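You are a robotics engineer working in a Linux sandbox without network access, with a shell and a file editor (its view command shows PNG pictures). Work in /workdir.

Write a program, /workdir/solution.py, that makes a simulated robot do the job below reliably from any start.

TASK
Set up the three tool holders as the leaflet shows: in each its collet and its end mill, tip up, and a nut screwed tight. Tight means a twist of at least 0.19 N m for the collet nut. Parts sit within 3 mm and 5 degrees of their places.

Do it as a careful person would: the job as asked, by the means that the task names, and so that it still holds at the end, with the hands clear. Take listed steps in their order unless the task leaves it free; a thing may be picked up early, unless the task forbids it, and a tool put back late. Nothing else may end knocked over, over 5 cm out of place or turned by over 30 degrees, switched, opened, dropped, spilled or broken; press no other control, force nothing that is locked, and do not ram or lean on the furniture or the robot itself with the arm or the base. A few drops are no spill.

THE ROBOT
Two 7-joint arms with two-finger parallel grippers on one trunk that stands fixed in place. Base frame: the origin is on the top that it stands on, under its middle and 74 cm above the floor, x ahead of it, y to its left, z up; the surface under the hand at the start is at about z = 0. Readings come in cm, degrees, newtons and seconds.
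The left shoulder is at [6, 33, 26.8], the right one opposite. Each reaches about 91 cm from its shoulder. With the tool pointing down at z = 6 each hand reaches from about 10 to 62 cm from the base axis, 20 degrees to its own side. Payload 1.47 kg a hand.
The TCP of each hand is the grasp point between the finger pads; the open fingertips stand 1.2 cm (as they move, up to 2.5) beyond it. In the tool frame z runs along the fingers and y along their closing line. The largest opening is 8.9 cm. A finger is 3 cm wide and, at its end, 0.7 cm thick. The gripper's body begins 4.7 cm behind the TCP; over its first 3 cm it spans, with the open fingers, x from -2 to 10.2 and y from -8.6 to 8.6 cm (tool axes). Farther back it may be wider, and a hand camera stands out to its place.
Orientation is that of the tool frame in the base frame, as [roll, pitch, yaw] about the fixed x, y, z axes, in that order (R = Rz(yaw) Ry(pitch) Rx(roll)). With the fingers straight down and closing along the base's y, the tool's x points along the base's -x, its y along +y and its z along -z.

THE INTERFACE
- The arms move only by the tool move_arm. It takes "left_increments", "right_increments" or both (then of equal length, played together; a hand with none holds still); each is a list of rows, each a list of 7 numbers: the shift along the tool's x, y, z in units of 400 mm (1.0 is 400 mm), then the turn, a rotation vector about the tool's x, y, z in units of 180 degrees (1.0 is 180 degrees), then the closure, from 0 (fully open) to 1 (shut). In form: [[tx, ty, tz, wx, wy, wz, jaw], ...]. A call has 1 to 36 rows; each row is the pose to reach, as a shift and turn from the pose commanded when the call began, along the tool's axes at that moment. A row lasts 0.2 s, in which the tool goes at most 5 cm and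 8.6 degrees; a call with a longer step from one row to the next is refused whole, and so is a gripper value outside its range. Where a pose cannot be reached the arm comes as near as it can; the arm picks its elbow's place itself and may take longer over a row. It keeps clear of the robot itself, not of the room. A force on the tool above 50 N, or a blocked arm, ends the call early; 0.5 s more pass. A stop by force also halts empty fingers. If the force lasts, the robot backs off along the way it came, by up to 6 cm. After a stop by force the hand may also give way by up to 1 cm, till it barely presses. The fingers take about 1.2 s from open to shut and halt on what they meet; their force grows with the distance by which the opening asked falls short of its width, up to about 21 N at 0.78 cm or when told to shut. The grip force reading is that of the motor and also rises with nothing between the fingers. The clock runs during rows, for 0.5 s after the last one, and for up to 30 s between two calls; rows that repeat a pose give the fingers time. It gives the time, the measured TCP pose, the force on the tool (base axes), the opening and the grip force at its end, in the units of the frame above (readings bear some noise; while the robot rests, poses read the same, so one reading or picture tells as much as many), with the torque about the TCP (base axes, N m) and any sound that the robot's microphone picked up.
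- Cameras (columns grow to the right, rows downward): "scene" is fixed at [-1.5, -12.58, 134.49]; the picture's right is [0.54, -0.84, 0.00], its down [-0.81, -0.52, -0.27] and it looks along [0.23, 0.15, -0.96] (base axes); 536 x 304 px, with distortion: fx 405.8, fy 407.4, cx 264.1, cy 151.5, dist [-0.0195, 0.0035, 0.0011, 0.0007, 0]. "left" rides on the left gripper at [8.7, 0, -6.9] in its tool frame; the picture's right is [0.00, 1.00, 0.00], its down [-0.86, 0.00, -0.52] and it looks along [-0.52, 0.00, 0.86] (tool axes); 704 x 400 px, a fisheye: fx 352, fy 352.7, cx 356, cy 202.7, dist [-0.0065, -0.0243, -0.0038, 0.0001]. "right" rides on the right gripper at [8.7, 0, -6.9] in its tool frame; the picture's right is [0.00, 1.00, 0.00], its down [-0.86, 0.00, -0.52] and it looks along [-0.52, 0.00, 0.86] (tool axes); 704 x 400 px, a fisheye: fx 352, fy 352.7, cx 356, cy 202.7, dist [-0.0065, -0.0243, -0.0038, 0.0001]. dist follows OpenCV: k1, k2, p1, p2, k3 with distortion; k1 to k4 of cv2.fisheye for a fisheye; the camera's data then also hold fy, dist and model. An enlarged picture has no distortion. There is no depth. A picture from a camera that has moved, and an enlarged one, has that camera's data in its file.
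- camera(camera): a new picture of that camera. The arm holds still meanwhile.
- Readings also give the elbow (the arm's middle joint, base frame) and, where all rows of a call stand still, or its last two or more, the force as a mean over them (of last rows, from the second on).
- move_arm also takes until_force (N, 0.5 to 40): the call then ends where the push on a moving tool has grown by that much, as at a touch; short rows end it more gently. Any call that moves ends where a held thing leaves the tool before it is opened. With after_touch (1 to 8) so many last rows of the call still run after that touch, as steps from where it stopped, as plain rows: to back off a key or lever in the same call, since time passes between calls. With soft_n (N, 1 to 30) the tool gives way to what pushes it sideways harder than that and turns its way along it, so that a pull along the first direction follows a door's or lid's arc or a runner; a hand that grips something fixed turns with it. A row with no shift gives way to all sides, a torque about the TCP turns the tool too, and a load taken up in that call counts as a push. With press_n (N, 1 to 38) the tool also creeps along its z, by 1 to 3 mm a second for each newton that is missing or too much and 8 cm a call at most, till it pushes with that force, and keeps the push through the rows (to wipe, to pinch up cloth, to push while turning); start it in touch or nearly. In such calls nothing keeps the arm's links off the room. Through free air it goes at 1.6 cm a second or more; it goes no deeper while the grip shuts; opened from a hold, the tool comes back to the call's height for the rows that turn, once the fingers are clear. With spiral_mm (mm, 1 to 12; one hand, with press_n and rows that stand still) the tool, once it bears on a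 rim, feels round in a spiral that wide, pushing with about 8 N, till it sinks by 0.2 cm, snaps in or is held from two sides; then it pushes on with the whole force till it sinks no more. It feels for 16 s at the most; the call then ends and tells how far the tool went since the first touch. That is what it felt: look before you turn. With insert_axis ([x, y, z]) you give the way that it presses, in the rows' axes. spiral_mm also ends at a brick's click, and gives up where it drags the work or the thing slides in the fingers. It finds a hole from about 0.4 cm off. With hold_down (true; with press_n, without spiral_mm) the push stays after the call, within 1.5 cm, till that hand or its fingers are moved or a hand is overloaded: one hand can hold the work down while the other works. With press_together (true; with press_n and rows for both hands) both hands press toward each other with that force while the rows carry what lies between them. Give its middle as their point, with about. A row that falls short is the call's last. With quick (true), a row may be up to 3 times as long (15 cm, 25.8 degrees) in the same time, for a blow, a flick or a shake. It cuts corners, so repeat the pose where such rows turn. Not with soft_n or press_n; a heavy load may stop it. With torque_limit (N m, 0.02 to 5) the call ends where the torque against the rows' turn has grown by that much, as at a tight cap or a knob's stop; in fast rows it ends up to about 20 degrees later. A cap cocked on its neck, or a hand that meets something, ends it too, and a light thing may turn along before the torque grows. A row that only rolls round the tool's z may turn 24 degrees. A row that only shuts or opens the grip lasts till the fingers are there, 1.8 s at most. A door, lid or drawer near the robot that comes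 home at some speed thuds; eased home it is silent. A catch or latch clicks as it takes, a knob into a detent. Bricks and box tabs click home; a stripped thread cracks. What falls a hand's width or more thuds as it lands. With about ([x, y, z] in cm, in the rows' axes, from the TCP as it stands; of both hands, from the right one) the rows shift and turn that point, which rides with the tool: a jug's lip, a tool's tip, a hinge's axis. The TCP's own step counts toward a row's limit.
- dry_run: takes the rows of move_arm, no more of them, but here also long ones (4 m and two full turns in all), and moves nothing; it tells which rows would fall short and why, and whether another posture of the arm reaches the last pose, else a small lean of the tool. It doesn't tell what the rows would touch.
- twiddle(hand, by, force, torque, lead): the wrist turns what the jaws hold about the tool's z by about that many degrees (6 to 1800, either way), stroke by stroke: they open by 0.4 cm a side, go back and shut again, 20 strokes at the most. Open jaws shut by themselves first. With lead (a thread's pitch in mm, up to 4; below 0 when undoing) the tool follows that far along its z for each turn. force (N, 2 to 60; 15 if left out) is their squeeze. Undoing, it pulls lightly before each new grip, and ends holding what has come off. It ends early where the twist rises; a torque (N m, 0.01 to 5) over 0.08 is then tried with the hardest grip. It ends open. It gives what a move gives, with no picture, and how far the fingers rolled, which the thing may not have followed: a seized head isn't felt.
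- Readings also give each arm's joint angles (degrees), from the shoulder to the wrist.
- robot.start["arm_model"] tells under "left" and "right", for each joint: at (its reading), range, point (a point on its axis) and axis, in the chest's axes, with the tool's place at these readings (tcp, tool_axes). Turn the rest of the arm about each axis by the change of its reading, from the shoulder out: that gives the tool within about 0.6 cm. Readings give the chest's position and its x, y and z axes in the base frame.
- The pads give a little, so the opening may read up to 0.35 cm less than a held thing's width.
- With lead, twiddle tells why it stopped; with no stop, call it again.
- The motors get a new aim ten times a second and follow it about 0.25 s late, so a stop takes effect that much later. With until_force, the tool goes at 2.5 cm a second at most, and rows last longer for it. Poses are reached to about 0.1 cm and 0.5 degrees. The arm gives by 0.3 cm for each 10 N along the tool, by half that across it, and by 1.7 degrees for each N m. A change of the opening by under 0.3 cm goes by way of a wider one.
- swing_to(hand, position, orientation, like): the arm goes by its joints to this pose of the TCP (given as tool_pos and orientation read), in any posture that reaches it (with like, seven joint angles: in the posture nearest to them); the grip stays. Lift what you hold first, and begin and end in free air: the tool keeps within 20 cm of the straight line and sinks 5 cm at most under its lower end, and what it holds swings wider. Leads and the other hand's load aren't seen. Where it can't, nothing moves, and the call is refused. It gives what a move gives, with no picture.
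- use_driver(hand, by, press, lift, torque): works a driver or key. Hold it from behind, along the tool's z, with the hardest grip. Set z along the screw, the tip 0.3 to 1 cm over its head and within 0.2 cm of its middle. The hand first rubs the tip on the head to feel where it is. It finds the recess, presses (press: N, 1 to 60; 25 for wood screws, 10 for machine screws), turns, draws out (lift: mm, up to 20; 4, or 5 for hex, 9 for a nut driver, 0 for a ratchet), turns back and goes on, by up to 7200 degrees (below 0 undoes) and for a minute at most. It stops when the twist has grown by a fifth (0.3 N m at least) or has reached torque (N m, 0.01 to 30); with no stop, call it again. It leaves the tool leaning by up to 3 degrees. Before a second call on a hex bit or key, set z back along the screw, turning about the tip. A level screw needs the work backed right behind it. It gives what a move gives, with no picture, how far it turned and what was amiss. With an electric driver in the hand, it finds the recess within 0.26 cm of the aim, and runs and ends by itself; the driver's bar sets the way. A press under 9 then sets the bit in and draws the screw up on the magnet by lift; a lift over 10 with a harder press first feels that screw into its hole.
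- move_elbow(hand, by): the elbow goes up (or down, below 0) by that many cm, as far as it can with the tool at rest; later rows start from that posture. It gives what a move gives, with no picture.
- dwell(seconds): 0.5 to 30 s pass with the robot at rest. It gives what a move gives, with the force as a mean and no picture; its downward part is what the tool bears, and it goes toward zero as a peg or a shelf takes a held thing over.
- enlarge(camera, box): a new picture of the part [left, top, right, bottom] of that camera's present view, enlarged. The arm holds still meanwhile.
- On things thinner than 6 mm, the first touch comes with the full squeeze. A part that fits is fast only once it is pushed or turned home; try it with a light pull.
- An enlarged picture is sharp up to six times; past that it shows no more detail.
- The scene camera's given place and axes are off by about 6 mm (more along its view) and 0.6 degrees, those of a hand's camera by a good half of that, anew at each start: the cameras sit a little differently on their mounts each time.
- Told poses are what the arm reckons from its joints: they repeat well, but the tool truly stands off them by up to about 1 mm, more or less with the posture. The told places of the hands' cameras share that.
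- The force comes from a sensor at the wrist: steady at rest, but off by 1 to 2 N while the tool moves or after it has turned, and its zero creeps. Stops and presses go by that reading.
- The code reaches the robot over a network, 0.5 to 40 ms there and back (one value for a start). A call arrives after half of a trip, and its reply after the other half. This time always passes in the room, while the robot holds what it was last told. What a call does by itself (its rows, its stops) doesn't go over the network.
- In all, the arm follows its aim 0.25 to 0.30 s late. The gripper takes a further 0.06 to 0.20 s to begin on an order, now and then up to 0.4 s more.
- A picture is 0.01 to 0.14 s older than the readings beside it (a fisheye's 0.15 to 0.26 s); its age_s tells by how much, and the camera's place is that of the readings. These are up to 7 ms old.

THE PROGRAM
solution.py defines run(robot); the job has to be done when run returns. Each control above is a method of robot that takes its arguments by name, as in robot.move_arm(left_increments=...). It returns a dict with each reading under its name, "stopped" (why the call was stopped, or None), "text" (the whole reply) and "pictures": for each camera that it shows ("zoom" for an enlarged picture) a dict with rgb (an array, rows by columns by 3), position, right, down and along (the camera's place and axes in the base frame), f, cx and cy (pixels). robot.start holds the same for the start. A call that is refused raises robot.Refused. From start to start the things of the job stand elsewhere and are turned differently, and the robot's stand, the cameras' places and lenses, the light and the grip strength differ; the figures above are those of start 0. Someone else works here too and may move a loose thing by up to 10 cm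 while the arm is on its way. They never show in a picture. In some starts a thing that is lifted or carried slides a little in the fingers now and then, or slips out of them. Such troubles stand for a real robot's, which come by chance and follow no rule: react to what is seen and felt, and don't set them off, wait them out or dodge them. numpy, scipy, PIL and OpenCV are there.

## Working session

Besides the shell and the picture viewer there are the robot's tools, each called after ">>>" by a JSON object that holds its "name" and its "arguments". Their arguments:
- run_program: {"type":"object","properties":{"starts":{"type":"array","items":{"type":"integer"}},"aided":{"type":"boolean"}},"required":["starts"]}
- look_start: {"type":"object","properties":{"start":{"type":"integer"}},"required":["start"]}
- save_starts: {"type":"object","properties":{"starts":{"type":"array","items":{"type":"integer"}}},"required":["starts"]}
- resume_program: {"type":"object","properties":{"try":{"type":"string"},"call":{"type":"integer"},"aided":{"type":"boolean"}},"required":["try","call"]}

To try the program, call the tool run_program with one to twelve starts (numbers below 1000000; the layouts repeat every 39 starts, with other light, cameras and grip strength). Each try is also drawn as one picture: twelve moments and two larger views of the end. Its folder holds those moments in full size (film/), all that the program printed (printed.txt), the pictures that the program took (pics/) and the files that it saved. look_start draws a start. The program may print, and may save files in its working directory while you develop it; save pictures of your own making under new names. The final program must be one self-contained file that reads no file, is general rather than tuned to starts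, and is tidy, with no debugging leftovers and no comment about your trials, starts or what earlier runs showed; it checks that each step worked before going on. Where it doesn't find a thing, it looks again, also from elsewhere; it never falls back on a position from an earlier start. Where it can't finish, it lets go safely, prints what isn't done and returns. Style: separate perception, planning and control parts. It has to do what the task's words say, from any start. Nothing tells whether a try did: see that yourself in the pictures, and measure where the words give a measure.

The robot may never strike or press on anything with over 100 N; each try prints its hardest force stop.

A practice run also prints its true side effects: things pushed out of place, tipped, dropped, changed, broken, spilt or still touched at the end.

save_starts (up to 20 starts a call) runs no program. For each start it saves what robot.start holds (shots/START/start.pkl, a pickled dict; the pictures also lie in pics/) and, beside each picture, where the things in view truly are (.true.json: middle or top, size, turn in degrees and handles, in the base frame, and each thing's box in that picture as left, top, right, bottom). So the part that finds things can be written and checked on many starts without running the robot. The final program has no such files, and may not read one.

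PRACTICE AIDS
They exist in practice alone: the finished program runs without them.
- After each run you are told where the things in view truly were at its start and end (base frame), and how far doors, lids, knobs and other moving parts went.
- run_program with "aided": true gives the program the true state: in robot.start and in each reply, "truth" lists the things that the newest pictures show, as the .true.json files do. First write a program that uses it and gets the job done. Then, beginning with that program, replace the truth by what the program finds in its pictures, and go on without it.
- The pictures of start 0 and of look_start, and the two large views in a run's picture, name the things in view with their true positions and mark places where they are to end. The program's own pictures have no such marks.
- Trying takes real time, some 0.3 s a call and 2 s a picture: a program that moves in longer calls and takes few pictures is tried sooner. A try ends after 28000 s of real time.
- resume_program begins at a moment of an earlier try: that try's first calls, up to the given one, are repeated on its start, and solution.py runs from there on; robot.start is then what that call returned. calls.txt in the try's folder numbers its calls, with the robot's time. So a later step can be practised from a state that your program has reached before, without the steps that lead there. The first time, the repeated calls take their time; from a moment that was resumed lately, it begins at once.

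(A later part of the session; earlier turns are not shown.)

```bash
cd /workdir && ls -la src tmp && wc -l src/*.py && cat src/a_geo.py src/b_dims.py
```

```text
src:
total 88
drwxr-xr-x 2 agent agent  4096 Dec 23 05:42 .
drwxr-xr-x 8 agent agent  4096 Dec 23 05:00 ..
-rw-r--r-- 1 agent agent  3766 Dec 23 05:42 a_geo.py
-rw-r--r-- 1 agent agent  9379 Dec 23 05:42 b_dims.py
-rw-r--r-- 1 agent agent  9290 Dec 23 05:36 c_fit.py
-rw-r--r-- 1 agent agent  8449 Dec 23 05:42 d_parts.py
-rw-r--r-- 1 agent agent  9357 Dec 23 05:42 e_scene.py
-rw-r--r-- 1 agent agent 11304 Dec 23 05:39 f_arm.py
-rw-r--r-- 1 agent agent  6445 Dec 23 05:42 g_plan.py
-rw-r--r-- 1 agent agent  4121 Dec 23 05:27 h_hand.py

tmp:
total 13132
drwxr-xr-x 2 agent agent    4096 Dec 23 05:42 .
drwxr-xr-x 8 agent agent    4096 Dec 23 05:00 ..
-rw-r--r-- 1 agent agent   62111 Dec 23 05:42 _all.py
-rw-r--r-- 1 agent agent  286224 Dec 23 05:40 a.png
-rw-r--r-- 1 agent agent 1473565 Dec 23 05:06 b.png
-rw-r--r-- 1 agent agent    3163 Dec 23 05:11 base.py
-rw-r--r-- 1 agent agent    1313 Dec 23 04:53 cam.py
-rw-r--r-- 1 agent agent    4100 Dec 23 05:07 exp1.py
-rw-r--r-- 1 agent agent    1567 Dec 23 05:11 exp2.py
-rw-r--r-- 1 agent agent    2458 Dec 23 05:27 exp3.py
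-rw-r--r-- 1 agent agent    1812 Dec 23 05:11 expc.py
-rw-r--r-- 1 agent agent    8607 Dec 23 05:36 fits.pkl
-rw-r--r-- 1 agent agent     244 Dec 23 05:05 he0.pkl
-rw-r--r-- 1 agent agent    1508 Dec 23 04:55 kin.py
-rw-r--r-- 1 agent agent 2336257 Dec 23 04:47 l0.png
-rw-r--r-- 1 agent agent    1183 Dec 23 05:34 lib.py
-rw-r--r-- 1 agent agent 3064445 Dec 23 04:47 m0.png
-rw-r--r-- 1 agent agent 3010173 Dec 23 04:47 m12.png
-rw-r--r-- 1 agent agent 3060374 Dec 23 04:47 m24.png
-rw-r--r-- 1 agent agent    1014 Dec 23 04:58 measure.py
-rw-r--r-- 1 agent agent     625 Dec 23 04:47 mont.py
-rw-r--r-- 1 agent agent    1198 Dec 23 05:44 o1.txt
-rw-r--r-- 1 agent agent     688 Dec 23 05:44 o2.txt
-rw-r--r-- 1 agent agent    1792 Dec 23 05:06 refine.py
-rw-r--r-- 1 agent agent    1465 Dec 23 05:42 simbench.py
-rw-r--r-- 1 agent agent    1743 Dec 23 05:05 t1.py
-rw-r--r-- 1 agent agent    1704 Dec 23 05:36 t10.py
-rw-r--r-- 1 agent agent    1413 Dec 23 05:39 t11.py
-rw-r--r-- 1 agent agent    1919 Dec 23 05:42 t12.py
-rw-r--r-- 1 agent agent    1739 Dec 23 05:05 t2.py
-rw-r--r-- 1 agent agent    1314 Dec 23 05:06 t3.py
-rw-r--r-- 1 agent agent    1141 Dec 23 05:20 t4.py
-rw-r--r-- 1 agent agent    1084 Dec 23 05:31 t5.py
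-rw-r--r-- 1 agent agent     957 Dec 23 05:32 t6.py
-rw-r--r-- 1 agent agent    1231 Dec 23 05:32 t7.py
-rw-r--r-- 1 agent agent    1137 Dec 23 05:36 t8.py
-rw-r--r-- 1 agent agent     776 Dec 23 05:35 t9.py
-rw-r--r-- 1 agent agent     247 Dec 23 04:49 truth.py
  116 src/a_geo.py
  189 src/b_dims.py
  172 src/c_fit.py
  168 src/d_parts.py
  172 src/e_scene.py
  206 src/f_arm.py
  131 src/g_plan.py
   90 src/h_hand.py
 1244 total
import itertools
import math
from dataclasses import dataclass, field, replace
from functools import cached_property

import cv2
import numpy as np
from scipy.optimize import least_squares
from scipy.spatial.transform import Rotation

# ======================================================================================
# Geometry (centimetres; base frame unless a name says otherwise)
# ======================================================================================

UP = np.array([0.0, 0.0, 1.0])


def unit(v):
    v = np.asarray(v, float)
    return v / np.maximum(np.linalg.norm(v, axis=-1, keepdims=True), 1e-12)


def turn(rotation_vector):
    return Rotation.from_rotvec(rotation_vector).as_matrix()


def rotation(axes):
    """The true rotation nearest to axes (columns) that were read with some rounding."""
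    return Rotation.from_matrix(axes).as_matrix()


def pointing_down(yaw, pitch=0.0):
    """A tool's rotation. At yaw 0 its camera is on the robot's side; a pitch below 0 raises the camera."""
    return turn(UP * math.radians(yaw)) @ turn([0, -math.radians(pitch), 0]) @ np.diag([-1.0, 1.0, -1.0])


def heading(degrees):
    """The level unit vector with this bearing."""
    return np.array([math.cos(math.radians(degrees)), math.sin(math.radians(degrees)), 0.0])


def bearing(v):
    return math.degrees(math.atan2(v[1], v[0]))


def angle_between(a, b):
    return math.degrees(math.acos(np.clip(unit(a) @ unit(b), -1.0, 1.0)))


def circle(radius, z, count):
    angles = np.arange(count) * 2 * math.pi / count
    return np.stack([radius * np.cos(angles), radius * np.sin(angles), np.full(count, float(z))], 1)


def level_shifts(reach, step):
    """Level shifts on a grid, out to this distance."""
    ticks = np.arange(-round(reach / step), round(reach / step) + 1) * step
    return np.array([(x, y, 0.0) for x in ticks for y in ticks if math.hypot(x, y) <= reach + step / 2])


@dataclass(frozen=True)
class Pose:
    """A rigid frame. A round part has its origin in the middle of its foot, z along its axis."""
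    p: np.ndarray
    R: np.ndarray = field(default_factory=lambda: np.eye(3))

    @staticmethod
    def along(origin, axis):
        """The frame with this z whose y is level."""
        aside = unit(np.cross(UP, axis)) if math.hypot(axis[0], axis[1]) > 1e-6 else np.array([0.0, 1.0, 0.0])
        return Pose(np.asarray(origin, float), np.stack([np.cross(aside, unit(axis)), aside, unit(axis)], 1))

    @staticmethod
    def level(origin, yaw):
        return Pose(np.asarray(origin, float), turn(UP * math.radians(yaw)))

    @property
    def yaw(self):
        return bearing(self.R[:, 0])

    @property
    def axis(self):
        return self.R[:, 2]

    @property
    def tilt(self):
        return angle_between(self.axis, UP)

    def __mul__(self, other):
        return Pose(self.p + self.R @ other.p, self.R @ other.R)

    def inverse(self):
        return Pose(-self.R.T @ self.p, self.R.T)

    def apply(self, points):
        return np.asarray(points, float) @ self.R.T + self.p

    def at(self, height):
        """The point that far along the frame's z."""
        return self.p + height * self.axis

    def shifted(self, by):
        return Pose(self.p + by, self.R)

    def nudged(self, change):
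        """Shifted by change[:3] and turned by change[3:], both in the frame's own axes."""
        return self * Pose(np.asarray(change[:3], float), turn(change[3:6]))

    def change_to(self, other):
        """The change for which nudged gives the other pose."""
        step = self.inverse() * other
        return np.r_[step.p, Rotation.from_matrix(step.R).as_rotvec()]


def stacked(poses):
    return np.array([pose.p for pose in poses]), np.array([pose.R for pose in poses])


class Box:
    """A box between two corners of its own frame."""

    def __init__(self, low, high):
        self.low, self.high = np.array(low, float), np.array(high, float)

    def hides(self, points, eye):
        """Which points (in the box's frame) it hides from the eye."""
        with np.errstate(divide="ignore", invalid="ignore"):
            a, b = (self.low - eye) / (points - eye), (self.high - eye) / (points - eye)
        enter, leave = np.minimum(a, b).max(-1), np.maximum(a, b).min(-1)
        return (enter < leave) & (enter < 1.0) & (leave > 0.0)


class Shape:
    """A body of revolution: its section as (radius, height) corners, and the edges that show."""

    def __init__(self, section, rings, sides):
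        self.section, self.rings, self.sides = np.array(section, float), rings, sides
        self.radius, self.height = self.section.max(0)
        cells = np.zeros((int(self.height * 50) + 9, int(self.radius * 50) + 9), np.uint8)
        cv2.fillPoly(cells, [np.round(self.section * 50 + 4).astype(np.int32)], 1)
        cells[:, :4] = cells[:, 4:5]
        self._solid = cv2.erode(cells, np.ones((3, 3), np.uint8)) > 0

    def span(self, axis):
        """How far the body reaches down and up from its origin when its axis points that way."""
        aside, along = self.section[:, 0] * math.hypot(axis[0], axis[1]), self.section[:, 1] * axis[2]
        return (along - aside).min(), (along + aside).max()

    def hides(self, points, eye):
        """Which points (in the shape's frame) the body hides from the eye."""
        rays = unit(eye - points)
        reach = math.hypot(2 * self.radius, self.height)
        start = np.maximum((([0, 0, self.height / 2] - points) * rays).sum(1) - reach / 2, 0.0)
        steps = start[:, None] + np.linspace(0.04, 1.0, 40) ** 2 * reach + 0.02
        probe = points[:, None] + rays[:, None] * steps[..., None]
        row = np.clip(np.round(probe[..., 2] * 50 + 4), 0, self._solid.shape[0] - 1)
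        column = np.clip(np.round(np.hypot(probe[..., 0], probe[..., 1]) * 50 + 4), 0, self._solid.shape[1] - 1)
        return self._solid[row.astype(int), column.astype(int)].any(1)

    def edges(self, eye, spacing):
        """Points and tangents (in the shape's frame) of the edges seen from the eye."""
        points, tangents = [], []
        for r, z in self.rings:
            points.append(circle(r, z, max(16, int(2 * math.pi * r / spacing))))
            tangents.append(np.cross(UP, points[-1]) / r)
        distance, facing = math.hypot(eye[0], eye[1]), math.atan2(eye[1], eye[0])
        for (r0, z0), (r1, z1) in self.sides:
            cosine = (r0 + (r1 - r0) / (z1 - z0) * (eye[2] - z0)) / max(distance, 1e-6)
            if abs(cosine) < 0.97:
                count = max(2, int(abs(z1 - z0) / spacing))
                for phi in (facing + math.acos(cosine), facing - math.acos(cosine)):
                    a, b = (np.array([r * math.cos(phi), r * math.sin(phi), z]) for r, z in ((r0, z0), (r1, z1)))
                    points.append(a + (b - a) * ((np.arange(count) + 0.5) / count)[:, None])
                    tangents.append(np.tile(unit(b - a), (count, 1)))
        points, tangents = np.concatenate(points), np.concatenate(tangents)
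        seen = ~self.hides(points, eye)
        return points[seen], tangents[seen]


@dataclass(frozen=True)
class Solid:
    """An upright obstacle: a box with rounded corners, from the bench up to its top."""
    centre: np.ndarray
    top: float
    half: tuple = (0.0, 0.0)
    radius: float = 0.0
    yaw: float = 0.0

    def outside(self, points):
        """Level distance from the footprint; below 0 inside it."""
        dx = np.abs((points - self.centre) @ heading(self.yaw)) - self.half[0]
        dy = np.abs((points - self.centre) @ heading(self.yaw + 90)) - self.half[1]
        return np.hypot(np.maximum(dx, 0), np.maximum(dy, 0)) + np.minimum(np.maximum(dx, dy), 0) - self.radius

    def distance(self, points):
        level, above = self.outside(points), points[..., 2] - self.top
        return np.hypot(np.maximum(level, 0), np.maximum(above, 0)) + np.minimum(np.maximum(level, above), 0)


@dataclass(frozen=True)
class Backdrop:
    """Whatever stands along the back of the bench: it begins at x = front(y) and leans back as it rises."""
    y: tuple = (-80.0, 80.0)
    front: tuple = (44.0, 44.0)
    lean: float = 0.45
    top: float = 27.0

    def distance(self, points):
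        ahead = np.interp(points[..., 1], self.y, self.front) + self.lean * points[..., 2] - points[..., 0]
        return np.maximum(ahead / math.hypot(1, self.lean), points[..., 2] - self.top)


# ======================================================================================
# What is known beforehand: the make of the hand and of the things of the job
# ======================================================================================

CAMERA_MOUNT = Pose(np.array([8.666, 0.0, -6.885]), rotation([[0, -0.856, -0.517], [1, 0, 0], [0, -0.517, 0.856]]))
FULL_OPENING = 8.88


def fingertip(width):
    """How far the fingertips stand beyond the TCP; they ride on a 5.5 cm parallel linkage."""
    return math.sqrt(5.5 ** 2 - (width / 2 - 0.893) ** 2) - 3.0


def finger_boxes(width):
    """Pads, their backs and the knuckles, in the tool frame."""
    tip, boxes = fingertip(width) + 0.06, []
    for half, inner, outer, back, front in ((1.66, -0.06, 0.76, 4.1, 0.0), (0.96, 0.7, 1.4, 4.3, 0.7),
                                            (1.56, 0.45, 2.15, 5.7, 4.0)):
        for side in (-1, 1):
            y = sorted([side * (width / 2 + inner), side * (width / 2 + outer)])
            boxes.append(Box([-half, y[0], tip - back], [half, y[1], tip - front]))
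    return boxes


@dataclass(frozen=True, eq=False)
class Kind:
    """A sort of part. Heights are along its axis from its foot; seat and mouth are above the block's top."""
    sort: str
    size: str
    shape: Shape
    barrel: tuple   # the straight stretch that the fingers can hold
    seat: float     # where its foot ends up
    mouth: float    # where its foot enters the holder's stack

    @property
    def name(self):
        return f"{self.size} {self.sort}".strip()


def collet_shape(bore):
    return Shape(
        [(bore, 0), (1.2, 0), (1.5, 0.7), (1.5, 3.5), (1.2, 4.1), (bore + 0.1, 4.1), (bore, 4.0)],
        rings=[(1.2, 4.1), (bore + 0.1, 4.1), (bore, 4.0), (1.5, 3.5), (1.51, 3.4), (1.51, 3.05), (1.5, 0.7),
               (1.2, 0), (bore, 0)],
        sides=[((1.5, 0.75), (1.5, 3.0)), ((1.5, 3.5), (1.2, 4.1)), ((1.2, 0), (1.5, 0.7))])


def mill_shape(radius, length):
    return Shape([(0, 0), (radius, 0), (radius, length), (0, length)],
                 rings=[(radius, 0), (radius, FLUTES_BEGIN)], sides=[((radius, 0.1), (radius, FLUTES_BEGIN))])


def socket_shape(radius, length):
    """An end mill that stands in its socket on the board."""
    outer, inner = radius + 0.48, radius + 0.11
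    return Shape([(0, 0), (outer, 0), (outer, 2.62), (inner, 2.62), (inner, 2), (radius, 2), (radius, length), (0, length)],
                 rings=[(outer, 0.05), (outer, 2.62), (inner, 2.64), (radius, FLUTES_BEGIN)],
                 sides=[((outer, 0.1), (outer, 2.5)), ((radius, 2.7), (radius, FLUTES_BEGIN))])


SIZES = ("small", "medium", "large")
MILL_SIZES = dict(small=(0.4, 7.5), medium=(0.6, 8.3), large=(0.8, 9.2))
FLUTES_BEGIN = 4.7
COLLETS = {size: Kind("collet", size, collet_shape(radius + 0.015), (0.7, 3.5), 2.9, 5.9)
           for size, (radius, _) in MILL_SIZES.items()}
MILLS = {size: Kind("end mill", size, mill_shape(radius, length), (0.2, length - 0.4), 2.9, 7.0)
         for size, (radius, length) in MILL_SIZES.items()}
SOCKETS = {size: socket_shape(*MILL_SIZES[size]) for size in SIZES}
NUT = Kind("nut", "", Shape(
    [(2.05, 0), (2.45, 0), (2.49, 0.05), (2.49, 1.65), (2.14, 2.26), (1.226, 2.26), (1.55, 1.7), (2.05, 1.7)],
    rings=[(1.226, 2.26), (2.14, 2.26), (2.45, 0.02), (2.05, 0)],
    sides=[((2.49, 0.1), (2.49, 1.6)), ((2.48, 1.66), (2.14, 2.26))]), (0.05, 1.65), 4.75, 5.9)
NUT_ON_THREAD, THREAD_PITCH_MM = 5.37, 1.5
HOLDER = Shape(
    [(0, 0), (3.0, 0), (3.15, 0.3), (3.15, 1.7), (3.05, 1.8), (2.1, 1.8), (2.1, 3.75), (1.96, 3.8), (1.96, 5.79),
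     (1.853, 5.9), (1.625, 5.9), (1.52, 5.79), (1.52, 2.7), (0, 2.7)],
    rings=[(3.708, 0.02), (3.24, 0.02), (3.15, 1.7), (3.05, 1.8), (1.853, 5.9), (1.625, 5.9), (1.52, 5.78)],
    sides=[((1.96, 4.0), (1.96, 5.7))])

BLOCK_TOP, BLOCK_HALF = 7.4, (13.0, 9.0)
BLOCK = Box([-13.0, -9.0, -BLOCK_TOP], [13.0, 9.0, -0.1])
HOLDER_SITES = np.array([[8.4, -4.3, 0], [-8.4, -4.3, 0], [0, 4.95, 0]])
CLAMP_SCREWS_OUT = 1.1   # they stand out of the block's -y side
BOARD_TOP, COLLET_BOARD_HALF, MILL_BOARD_HALF = 0.8, (11.0, 8.5), (11.0, 7.5)
BOARD_LABEL = np.array([[-10.7, -5.1, 0], [-9.7, -5.1, 0], [-9.7, 5.1, 0], [-10.7, 5.1, 0]])
SOCKET_SITES = dict(small=(-6.6, 3.0, 0), medium=(0.4, 0.0, 0), large=(7.4, -3.0, 0))
PEGS = [((x, -4.2, 0), radius, 1.8) for x, radius in ((-6.6, 0.4), (0.4, 0.6), (7.4, 0.8))] \
    + [((x, 4.2, 0), 1.95, 1.5) for x in (-6.6, 0.4, 7.4)]   # place, radius, top

# Tints are log(red / green) and log(blue / green).
WOOD, TEAL, BLUE, OTHER, UNSEEN = range(5)
SURFACE_TINTS = np.array([[0.28, -0.39], [-0.37, 0.04], [-0.23, 0.24]])
SIZE_TINTS = dict(small=(0.22, -0.6), medium=(0.17, 0.26), large=(0.02, -0.02))
```

```bash
cd /workdir && cat src/c_fit.py src/d_parts.py
```

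```text
# ======================================================================================
# Perception: fitting round parts to the edges in enlarged pictures
# ======================================================================================

class Lens:
    """A fisheye, or the plain lens of an enlarged picture."""

    def __init__(self, picture):
        self.f = np.array([picture["f"], picture.get("fy", picture["f"])], float)
        self.centre = np.array([picture["cx"], picture["cy"]], float)
        self.size = np.array(np.shape(picture["rgb"])[1::-1])
        self.bend = np.r_[picture["dist"][::-1], 1.0] if picture.get("model") == "fisheye" else None

    def pixels(self, local):
        if self.bend is None:
            return self.centre + self.f * local[..., :2] / np.maximum(local[..., 2:], 1e-3)
        aside = np.linalg.norm(local[..., :2], axis=-1, keepdims=True) + 1e-9
        angle = np.minimum(np.arctan2(aside, local[..., 2:]), 1.45)
        return self.centre + self.f * local[..., :2] / aside * angle * np.polyval(self.bend, angle ** 2)

    def covers(self, pixels, border):
        return ((pixels > border) & (pixels < self.size - border)).all(-1)


class View:
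    """A picture of a hand's camera, with the camera's frame as told and as calibrated."""

    def __init__(self, picture, mount_error=np.zeros(6), jaw_width=None):
        self.rgb = np.asarray(picture["rgb"], np.float32)
        self.lens = Lens(picture)
        axes = np.stack([picture["right"], picture["down"], picture["along"]], 1)
        self.told = Pose(np.array(picture["position"], float), rotation(axes))
        self.camera = self.told.nudged(mount_error)
        self.tool = self.told * CAMERA_MOUNT.inverse()
        self.jaw_width = jaw_width
        self.smooth = cv2.GaussianBlur(self.rgb, (0, 0), 0.8)
        self._directions = {}

    def project(self, points, camera=None):
        return self.lens.pixels((camera or self.camera).inverse().apply(points))

    def scale(self, point):
        """Pixels for each centimetre at that point."""
        return self.lens.f[0] / max((point - self.camera.p) @ self.camera.axis, 1.0)

    def shows(self, points, in_front=(), border=3):
        """Which points are in the picture, behind neither the hand's fingers nor a (body, pose) in front."""
        seen = self.lens.covers(self.project(points), border)
        for body, pose in in_front:
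            seen &= ~body.hides(pose.inverse().apply(points), pose.inverse().apply(self.camera.p))
        if self.jaw_width is not None:
            to_tool = self.tool.inverse()
            local, eye = to_tool.apply(points), to_tool.apply(self.camera.p)
            for box in finger_boxes(self.jaw_width):
                seen &= ~box.hides(local, eye)
        return seen

    def colours(self, pixels, image=None):
        pixels = np.asarray(pixels, np.float32)
        flat = pixels.reshape(-1, 1, 2) if pixels.ndim < 3 else pixels
        image = self.smooth if image is None else image
        values = cv2.remap(image, flat, None, cv2.INTER_LINEAR, borderMode=cv2.BORDER_REPLICATE)
        return values.reshape(pixels.shape[:-1] + image.shape[2:])

    def tint(self, points):
        """The usual tint at these points."""
        logs = np.log(self.colours(self.project(points)) + 4)
        return np.median(logs[:, [0, 2]] - logs[:, 1:2], axis=0)

    @cached_property
    def surfaces(self):
        """What each pixel shows: WOOD, TEAL, BLUE or OTHER. The bench sets the white balance."""
        logs = np.log(self.smooth + 4)
        tints, light = logs[..., [0, 2]] - logs[..., 1:2], logs[..., 1]
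        woody = np.linalg.norm(tints - SURFACE_TINTS[WOOD], axis=-1) < 0.2
        if woody.mean() > 0.03:
            tints = tints - np.median(tints[woody], axis=0) + SURFACE_TINTS[WOOD]
        light = light - np.median(light[woody] if woody.mean() > 0.03 else light)
        depth = np.clip(tints @ SURFACE_TINTS.T / (SURFACE_TINTS ** 2).sum(1), 0.72, 1.6)
        misfit = np.linalg.norm(tints[..., None, :] - depth[..., None] * SURFACE_TINTS, axis=-1)
        labels = np.where(misfit.min(-1) < 0.09, misfit.argmin(-1), OTHER)
        labels[(labels == WOOD) & ((light < -0.62) | (light > 0.5))] = OTHER
        return labels.astype(np.uint8)

    def surfaces_at(self, points, in_front=()):
        """The surface seen toward each point, or UNSEEN."""
        pixels = np.clip(np.round(self.project(points)), 0, self.lens.size - 1).astype(int)
        flat = points.reshape(-1, 3)
        seen = self.shows(flat, in_front) & (unit(flat - self.camera.p) @ self.camera.axis > 0.48)
        return np.where(seen.reshape(points.shape[:-1]), self.surfaces[pixels[..., 1], pixels[..., 0]], UNSEEN)

    def directions(self, blur):
        """At each pixel, cosine and sine of twice the edge normal's angle, fading where no edge is."""
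        if blur not in self._directions:
            image = cv2.GaussianBlur(np.log(self.rgb + 25.0), (0, 0), max(0.9, blur / 2))
            gx, gy = (cv2.Sobel(image, -1, *order, scale=0.125) for order in ((1, 0), (0, 1)))
            xx, yy, xy = (gx * gx).sum(2), (gy * gy).sum(2), (gx * gy).sum(2)
            floor = (0.03 / max(0.9, blur / 2)) ** 2
            field_ = np.dstack([xx - yy, 2 * xy]) / (xx + yy + floor)[..., None]
            self._directions[blur] = cv2.GaussianBlur(field_, (0, 0), blur * 0.7)
        return self._directions[blur]


def edge_samples(view, camera, shape, pose, spacing, in_front=()):
    """The shape's visible edge points: in its own frame, as pixels, and their normals in the picture."""
    local, tangents = shape.edges(pose.inverse().apply(camera.p), spacing)
    points = pose.apply(local)
    seen = view.shows(points, in_front)
    local, points, tangents = local[seen], points[seen], tangents[seen] @ pose.R.T
    pixels = view.project(points, camera)
    along = unit(view.project(points + 0.01 * tangents, camera) - pixels)
    return local, pixels, along[:, ::-1] * [1, -1]


def edge_offsets(view, pixels, normals, reach):
    """Signed distance along each normal to the likeliest edge within reach pixels; NaN where none is."""
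    steps = np.arange(-math.ceil(reach) - 2, math.ceil(reach) + 3, dtype=float)
    line = pixels[:, None] + steps[:, None] * normals[:, None]
    aside = 1.5 * (normals[:, ::-1] * [1, -1])[:, None]
    profile = sum(view.colours(line + k * aside) for k in (-1, 0, 1)) / 3
    slope = np.linalg.norm(profile[:, 2:] - profile[:, :-2], axis=2) / 2
    left, middle, right = slope[:, :-2], slope[:, 1:-1], slope[:, 2:]
    contrast = middle / (profile[:, 2:-2].mean(2) + 40.0)
    peak = (middle >= left) & (middle > right) & (contrast > 0.014)
    worth = np.where(peak, np.minimum(contrast, 0.06) * np.exp(-(steps[2:-2] / reach) ** 2), 0.0)
    rows, best = np.arange(len(pixels)), worth.argmax(1)
    a, b, c = left[rows, best], middle[rows, best], right[rows, best]
    offsets = steps[2:-2][best] + 0.5 * (a - c) / np.minimum(a - 2 * b + c, -1e-6)
    return np.where(worth[rows, best] > 0, offsets, np.nan)


def search_shifts(views, shape, pose, shifts, blur_cm, in_front=()):
    """How well the shape lies on edges for each shift of the pose (1 is everywhere, 0 is chance)."""
    total, count = np.zeros(len(shifts)), 0
    for view in views:
        local, _, normals = edge_samples(view, view.camera, shape, pose, 0.3, in_front)
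        if len(local) > 8:
            blur = float(2 ** round(math.log2(max(1.0, blur_cm * view.scale(pose.p)))))
            wanted = np.stack([normals[:, 0] ** 2 - normals[:, 1] ** 2, 2 * normals.prod(1)], 1)
            found = view.colours(view.project(pose.apply(local) + shifts[:, None]), view.directions(blur))
            total += np.maximum((found * wanted).sum(2), -0.1).sum(1)
            count += len(local)
    return total / max(count, 1)


def fit_edges(layout, leeway, reaches, in_front=()):
    """Fits numbers x (near 0, within leeway) so that each (view, camera, shape, pose) in layout(x) lies on edges."""
    leeway = np.asarray(leeway, float)
    x = np.zeros(len(leeway))
    for reach in reaches:
        now = layout(x)
        varied = [layout(x + 1e-4 * step) for step in np.eye(len(x))]
        slopes, offsets = [], []
        for k, (view, camera, shape, pose) in enumerate(now):
            local, pixels, normals = edge_samples(view, camera, shape, pose, 0.12, in_front)
            if len(local):
                offsets.append(edge_offsets(view, pixels, normals, reach))
                moved = [view.project(other[k][3].apply(local), other[k][1]) for other in varied]
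                slopes.append(np.stack([((m - pixels) * normals).sum(1) / 1e-4 for m in moved], 1))
        if not offsets:
            break
        slopes, offsets = np.concatenate(slopes), np.concatenate(offsets)
        found = np.isfinite(offsets)
        slopes, offsets, step = slopes[found], offsets[found], np.zeros(len(x))
        for softness in np.geomspace(reach, max(0.6, reach / 4), 5):
            weights = 0.1 / (1 + ((offsets - slopes @ step) / softness) ** 2) ** 2
            normal = slopes.T @ (slopes * weights[:, None]) + np.diag(leeway ** -2)
            step = np.linalg.solve(normal, slopes.T @ (weights * offsets) - x / leeway ** 2)
        x = x + step
    return x


# ======================================================================================
# Perception: parts and holders
# ======================================================================================

SURE_MATCH, FAIR_MATCH = 0.62, 0.42


@dataclass(frozen=True, eq=False)
class Part:
    """A part as it was seen. Match tells how well its edges fitted (1 is everywhere, 0 is chance)."""
    kind: Kind
    pose: Pose
    match: float
    in_socket: bool = False

    @property
    def shape(self):
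        return SOCKETS[self.kind.size] if self.in_socket else self.kind.shape

    @property
    def middle(self):
        return self.pose.at(self.kind.shape.height / 2)


def match(views, shape, pose, in_front=()):
    return float(search_shifts(views, shape, pose, np.zeros((1, 3)), 0.0, in_front)[0])


def best_shift(views, shape, pose, shifts, blur_cm, in_front=()):
    """The best of the shifted poses, and its score."""
    scores = search_shifts(views, shape, pose, shifts, blur_cm, in_front)
    return pose.shifted(shifts[scores.argmax()]), float(scores.max())


def refine(views, shape, pose, leeway, in_front=(), reach_cm=0.12, axes=np.eye(3)):
    """The pose that fits the edges best. Leeway: cm along the three axes, then degrees about the body's x and y."""
    def placed(x):
        turned = pose.R @ turn([x[3], x[4], 0])
        return Pose(pose.at(shape.height / 2) + axes @ x[:3] - turned[:, 2] * shape.height / 2, turned)

    reaches = np.geomspace(max(4.0, reach_cm * views[-1].scale(pose.p)), 2, 6)
    return placed(fit_edges(lambda x: [(view, view.camera, shape, placed(x)) for view in views],
                            np.r_[leeway[:3], np.radians(leeway[3:])], reaches, in_front))


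def locate(views, shape, guess, reach, tilt_leeway, in_front):
    """Finds a body within reach of where it is expected. Returns its pose and its match."""
    step = max(0.06, reach / 14)
    shifts = np.concatenate([level_shifts(reach, step) + k * UP * min(reach / 3, 0.3) for k in (-1, 0, 1)])
    pose, _ = best_shift(views, shape, guess, shifts, step / 2, in_front)
    pose = refine(views, shape, pose, (0.3, 0.3, 0.3, tilt_leeway, tilt_leeway), in_front, 1.5 * step)
    return pose, match(views, shape, pose, in_front)


def locate_held(view, kind, expected):
    """Finds a part between the fingers, where it may have slid or turned. Returns it in the tool frame, and its match."""
    tool, best, best_match = view.tool, expected, -1.0
    for reach, tilts in ((0.2, [0]), (2.0, range(-24, 25, 4))):
        shifts = level_shifts(reach, 0.07)[:, [0, 2, 1]] @ tool.R.T
        pivot = Pose(np.array([0, 0, fingertip(2 * kind.shape.radius) - 1.0]))
        guesses = [best_shift([view], kind.shape, tool * pivot.nudged([0, 0, 0, 0, math.radians(tilt), 0]) * pivot.inverse() * expected,
                              shifts, 0.04) for tilt in tilts]
        for pose, _ in sorted(guesses, key=lambda guess: -guess[1])[:3]:
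            pose = refine([view], kind.shape, pose, (0.15, 0.05, 0.15, 0.5, 2.0), reach_cm=0.08, axes=tool.R)
            if match([view], kind.shape, pose) > best_match + 0.03:
                best, best_match = tool.inverse() * pose, match([view], kind.shape, pose)
        if best_match > SURE_MATCH:
            break
    return best, best_match


def holder_size(view, holder, in_front):
    """How badly the ring round a holder fits the colour of each size."""
    ring = holder.apply(circle(3.48, 0.02, 120))
    return size_misfit(view, ring[view.shows(ring, [(HOLDER, holder), *in_front])])


def calibrate(views, rough):
    """The error of a camera's mounting and the true pose of a holder, from views of it with the hand turned."""
    seen = np.array([view.camera.inverse().apply([pose.p, pose.at(6)]) for view, pose in zip(views, rough)])
    leeway = np.array([0.3] * 3 + [0.006] * 3 + [5.0, 5.0, 0.05])
    start = np.r_[np.zeros(6), rough[0].p[:2], BLOCK_TOP]

    def misfit(x):
        placed = np.array([view.told.nudged(x[:6]).apply(points) for view, points in zip(views, seen)])
        return np.r_[(placed - [x[6:], x[6:] + 6 * UP]).ravel() / 0.02, (x - start) / leeway]

    start = least_squares(misfit, start).x
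    x = start + fit_edges(lambda x: [(view, view.told.nudged((start + x)[:6]), HOLDER, Pose((start + x)[6:])) for view in views],
                          leeway, (8, 5, 3, 2, 2))
    return x[:6], Pose(x[6:])


def size_misfit(view, points):
    """How far the tint at these points is from the colour of each size."""
    tint = view.tint(points)
    return {size: float(np.linalg.norm(tint - SIZE_TINTS[size])) for size in SIZES}


def which_collet(views, pose, in_front=()):
    """Tells a collet's size by its bore and by the colour of its band."""
    worth = {size: match(views, COLLETS[size].shape, pose, in_front) for size in SIZES}
    band = pose.apply(circle(1.52, 3.22, 90))
    for view in views:
        seen = view.shows(band, in_front) & ((unit(view.camera.p - band) * unit(band - pose.at(3.22))).sum(1) > 0.25)
        if seen.sum() > 8:
            for size, misfit in size_misfit(view, band[seen]).items():
                worth[size] -= 0.3 * misfit / len(views)
    return COLLETS[max(worth, key=worth.get)]


def leaning(degrees, count):
    return list(circle(math.sin(math.radians(degrees)), math.cos(math.radians(degrees)), count))


def resting(view, shape, axis, spot, floor):
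    """The pose of a body that rests on the floor with this axis, its middle in line with the spot."""
    below, _ = shape.span(axis)
    z = floor - below + axis[2] * shape.height / 2
    middle = spot + (view.camera.p - spot) * (z - spot[2]) / (view.camera.p[2] - spot[2])
    return Pose.along(middle - axis * shape.height / 2, axis)


def outline(view, shape, pose):
    """The corners of the body's outline in the picture."""
    points = np.concatenate([circle(r, z, 24) for r, z in shape.section])
    return cv2.convexHull(view.project(pose.apply(points)).astype(np.float32))[:, 0]


def stands_out(wide, shape, pose, shifts):
    """For each shift, how much more the inside of the outline differs from the surfaces than its surround does."""
    corners = outline(wide, shape, pose)
    ring = np.r_[corners, corners[:1]]
    length = np.r_[0, np.cumsum(np.linalg.norm(np.diff(ring, axis=0), axis=1))]
    ring = np.stack([np.interp(np.linspace(0, length[-1], 28, endpoint=False), length, v) for v in ring.T], 1)
    outward = unit(np.roll(ring, -1, 0) - np.roll(ring, 1, 0))[:, ::-1] * [1, -1] * wide.scale(pose.p)
    outward *= np.sign((outward * (ring - ring.mean(0))).sum())
    middle = pose.at(shape.height / 2)
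    moves = (wide.project(middle + shifts) - wide.project(middle))[:, None]
    strange = (wide.surfaces == OTHER).astype(np.float32)
    inside, outside = (wide.colours(ring + k * outward + moves, strange).mean(1) for k in (-0.4 * min(1, shape.radius), 0.5))
    return inside - outside


def recognise(wide, close, spot, floor, kinds, in_front):
    """The part of one of the kinds that best explains what a wide and a close view show round the spot."""
    shifts, best, best_worth = level_shifts(2.4, 0.13), None, -1.0
    unlike = list({kind.size * (kind.sort != "collet") + kind.sort: kind for kind in kinds}.values())
    for axes in ([UP], leaning(15, 8), leaning(32, 10) + leaning(50, 14) + leaning(90, 24) + [-UP]):
        guesses = []
        for kind, axis in itertools.product(kinds if len(axes) == 1 else unlike, axes):
            pose = resting(close, kind.shape, axis, spot, floor)
            worth = search_shifts([close], kind.shape, pose, shifts, 0.07, in_front) \
                + 0.5 * stands_out(wide, kind.shape, pose, shifts)
            guesses.append((worth.max(), kind, pose.shifted(shifts[worth.argmax()])))
        for _, kind, pose in sorted(guesses, key=lambda guess: -guess[0])[:5]:
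            pose = refine([close], kind.shape, pose, (0.5, 0.5, 0.4, 12, 12), in_front, 0.25)
            kind = which_collet([close], pose, in_front) if kind.sort == "collet" else kind
            pose = refine([close], kind.shape, pose, (0.3, 0.3, 0.4, 6, 6), in_front)
            part = Part(kind, pose, match([close], kind.shape, pose, in_front))
            worth = part.match + 0.4 * stands_out(wide, kind.shape, pose, np.zeros((1, 3)))[0]
            if worth > best_worth:
                best, best_worth = part, worth
        if best.match > SURE_MATCH:
            break
    return best
```

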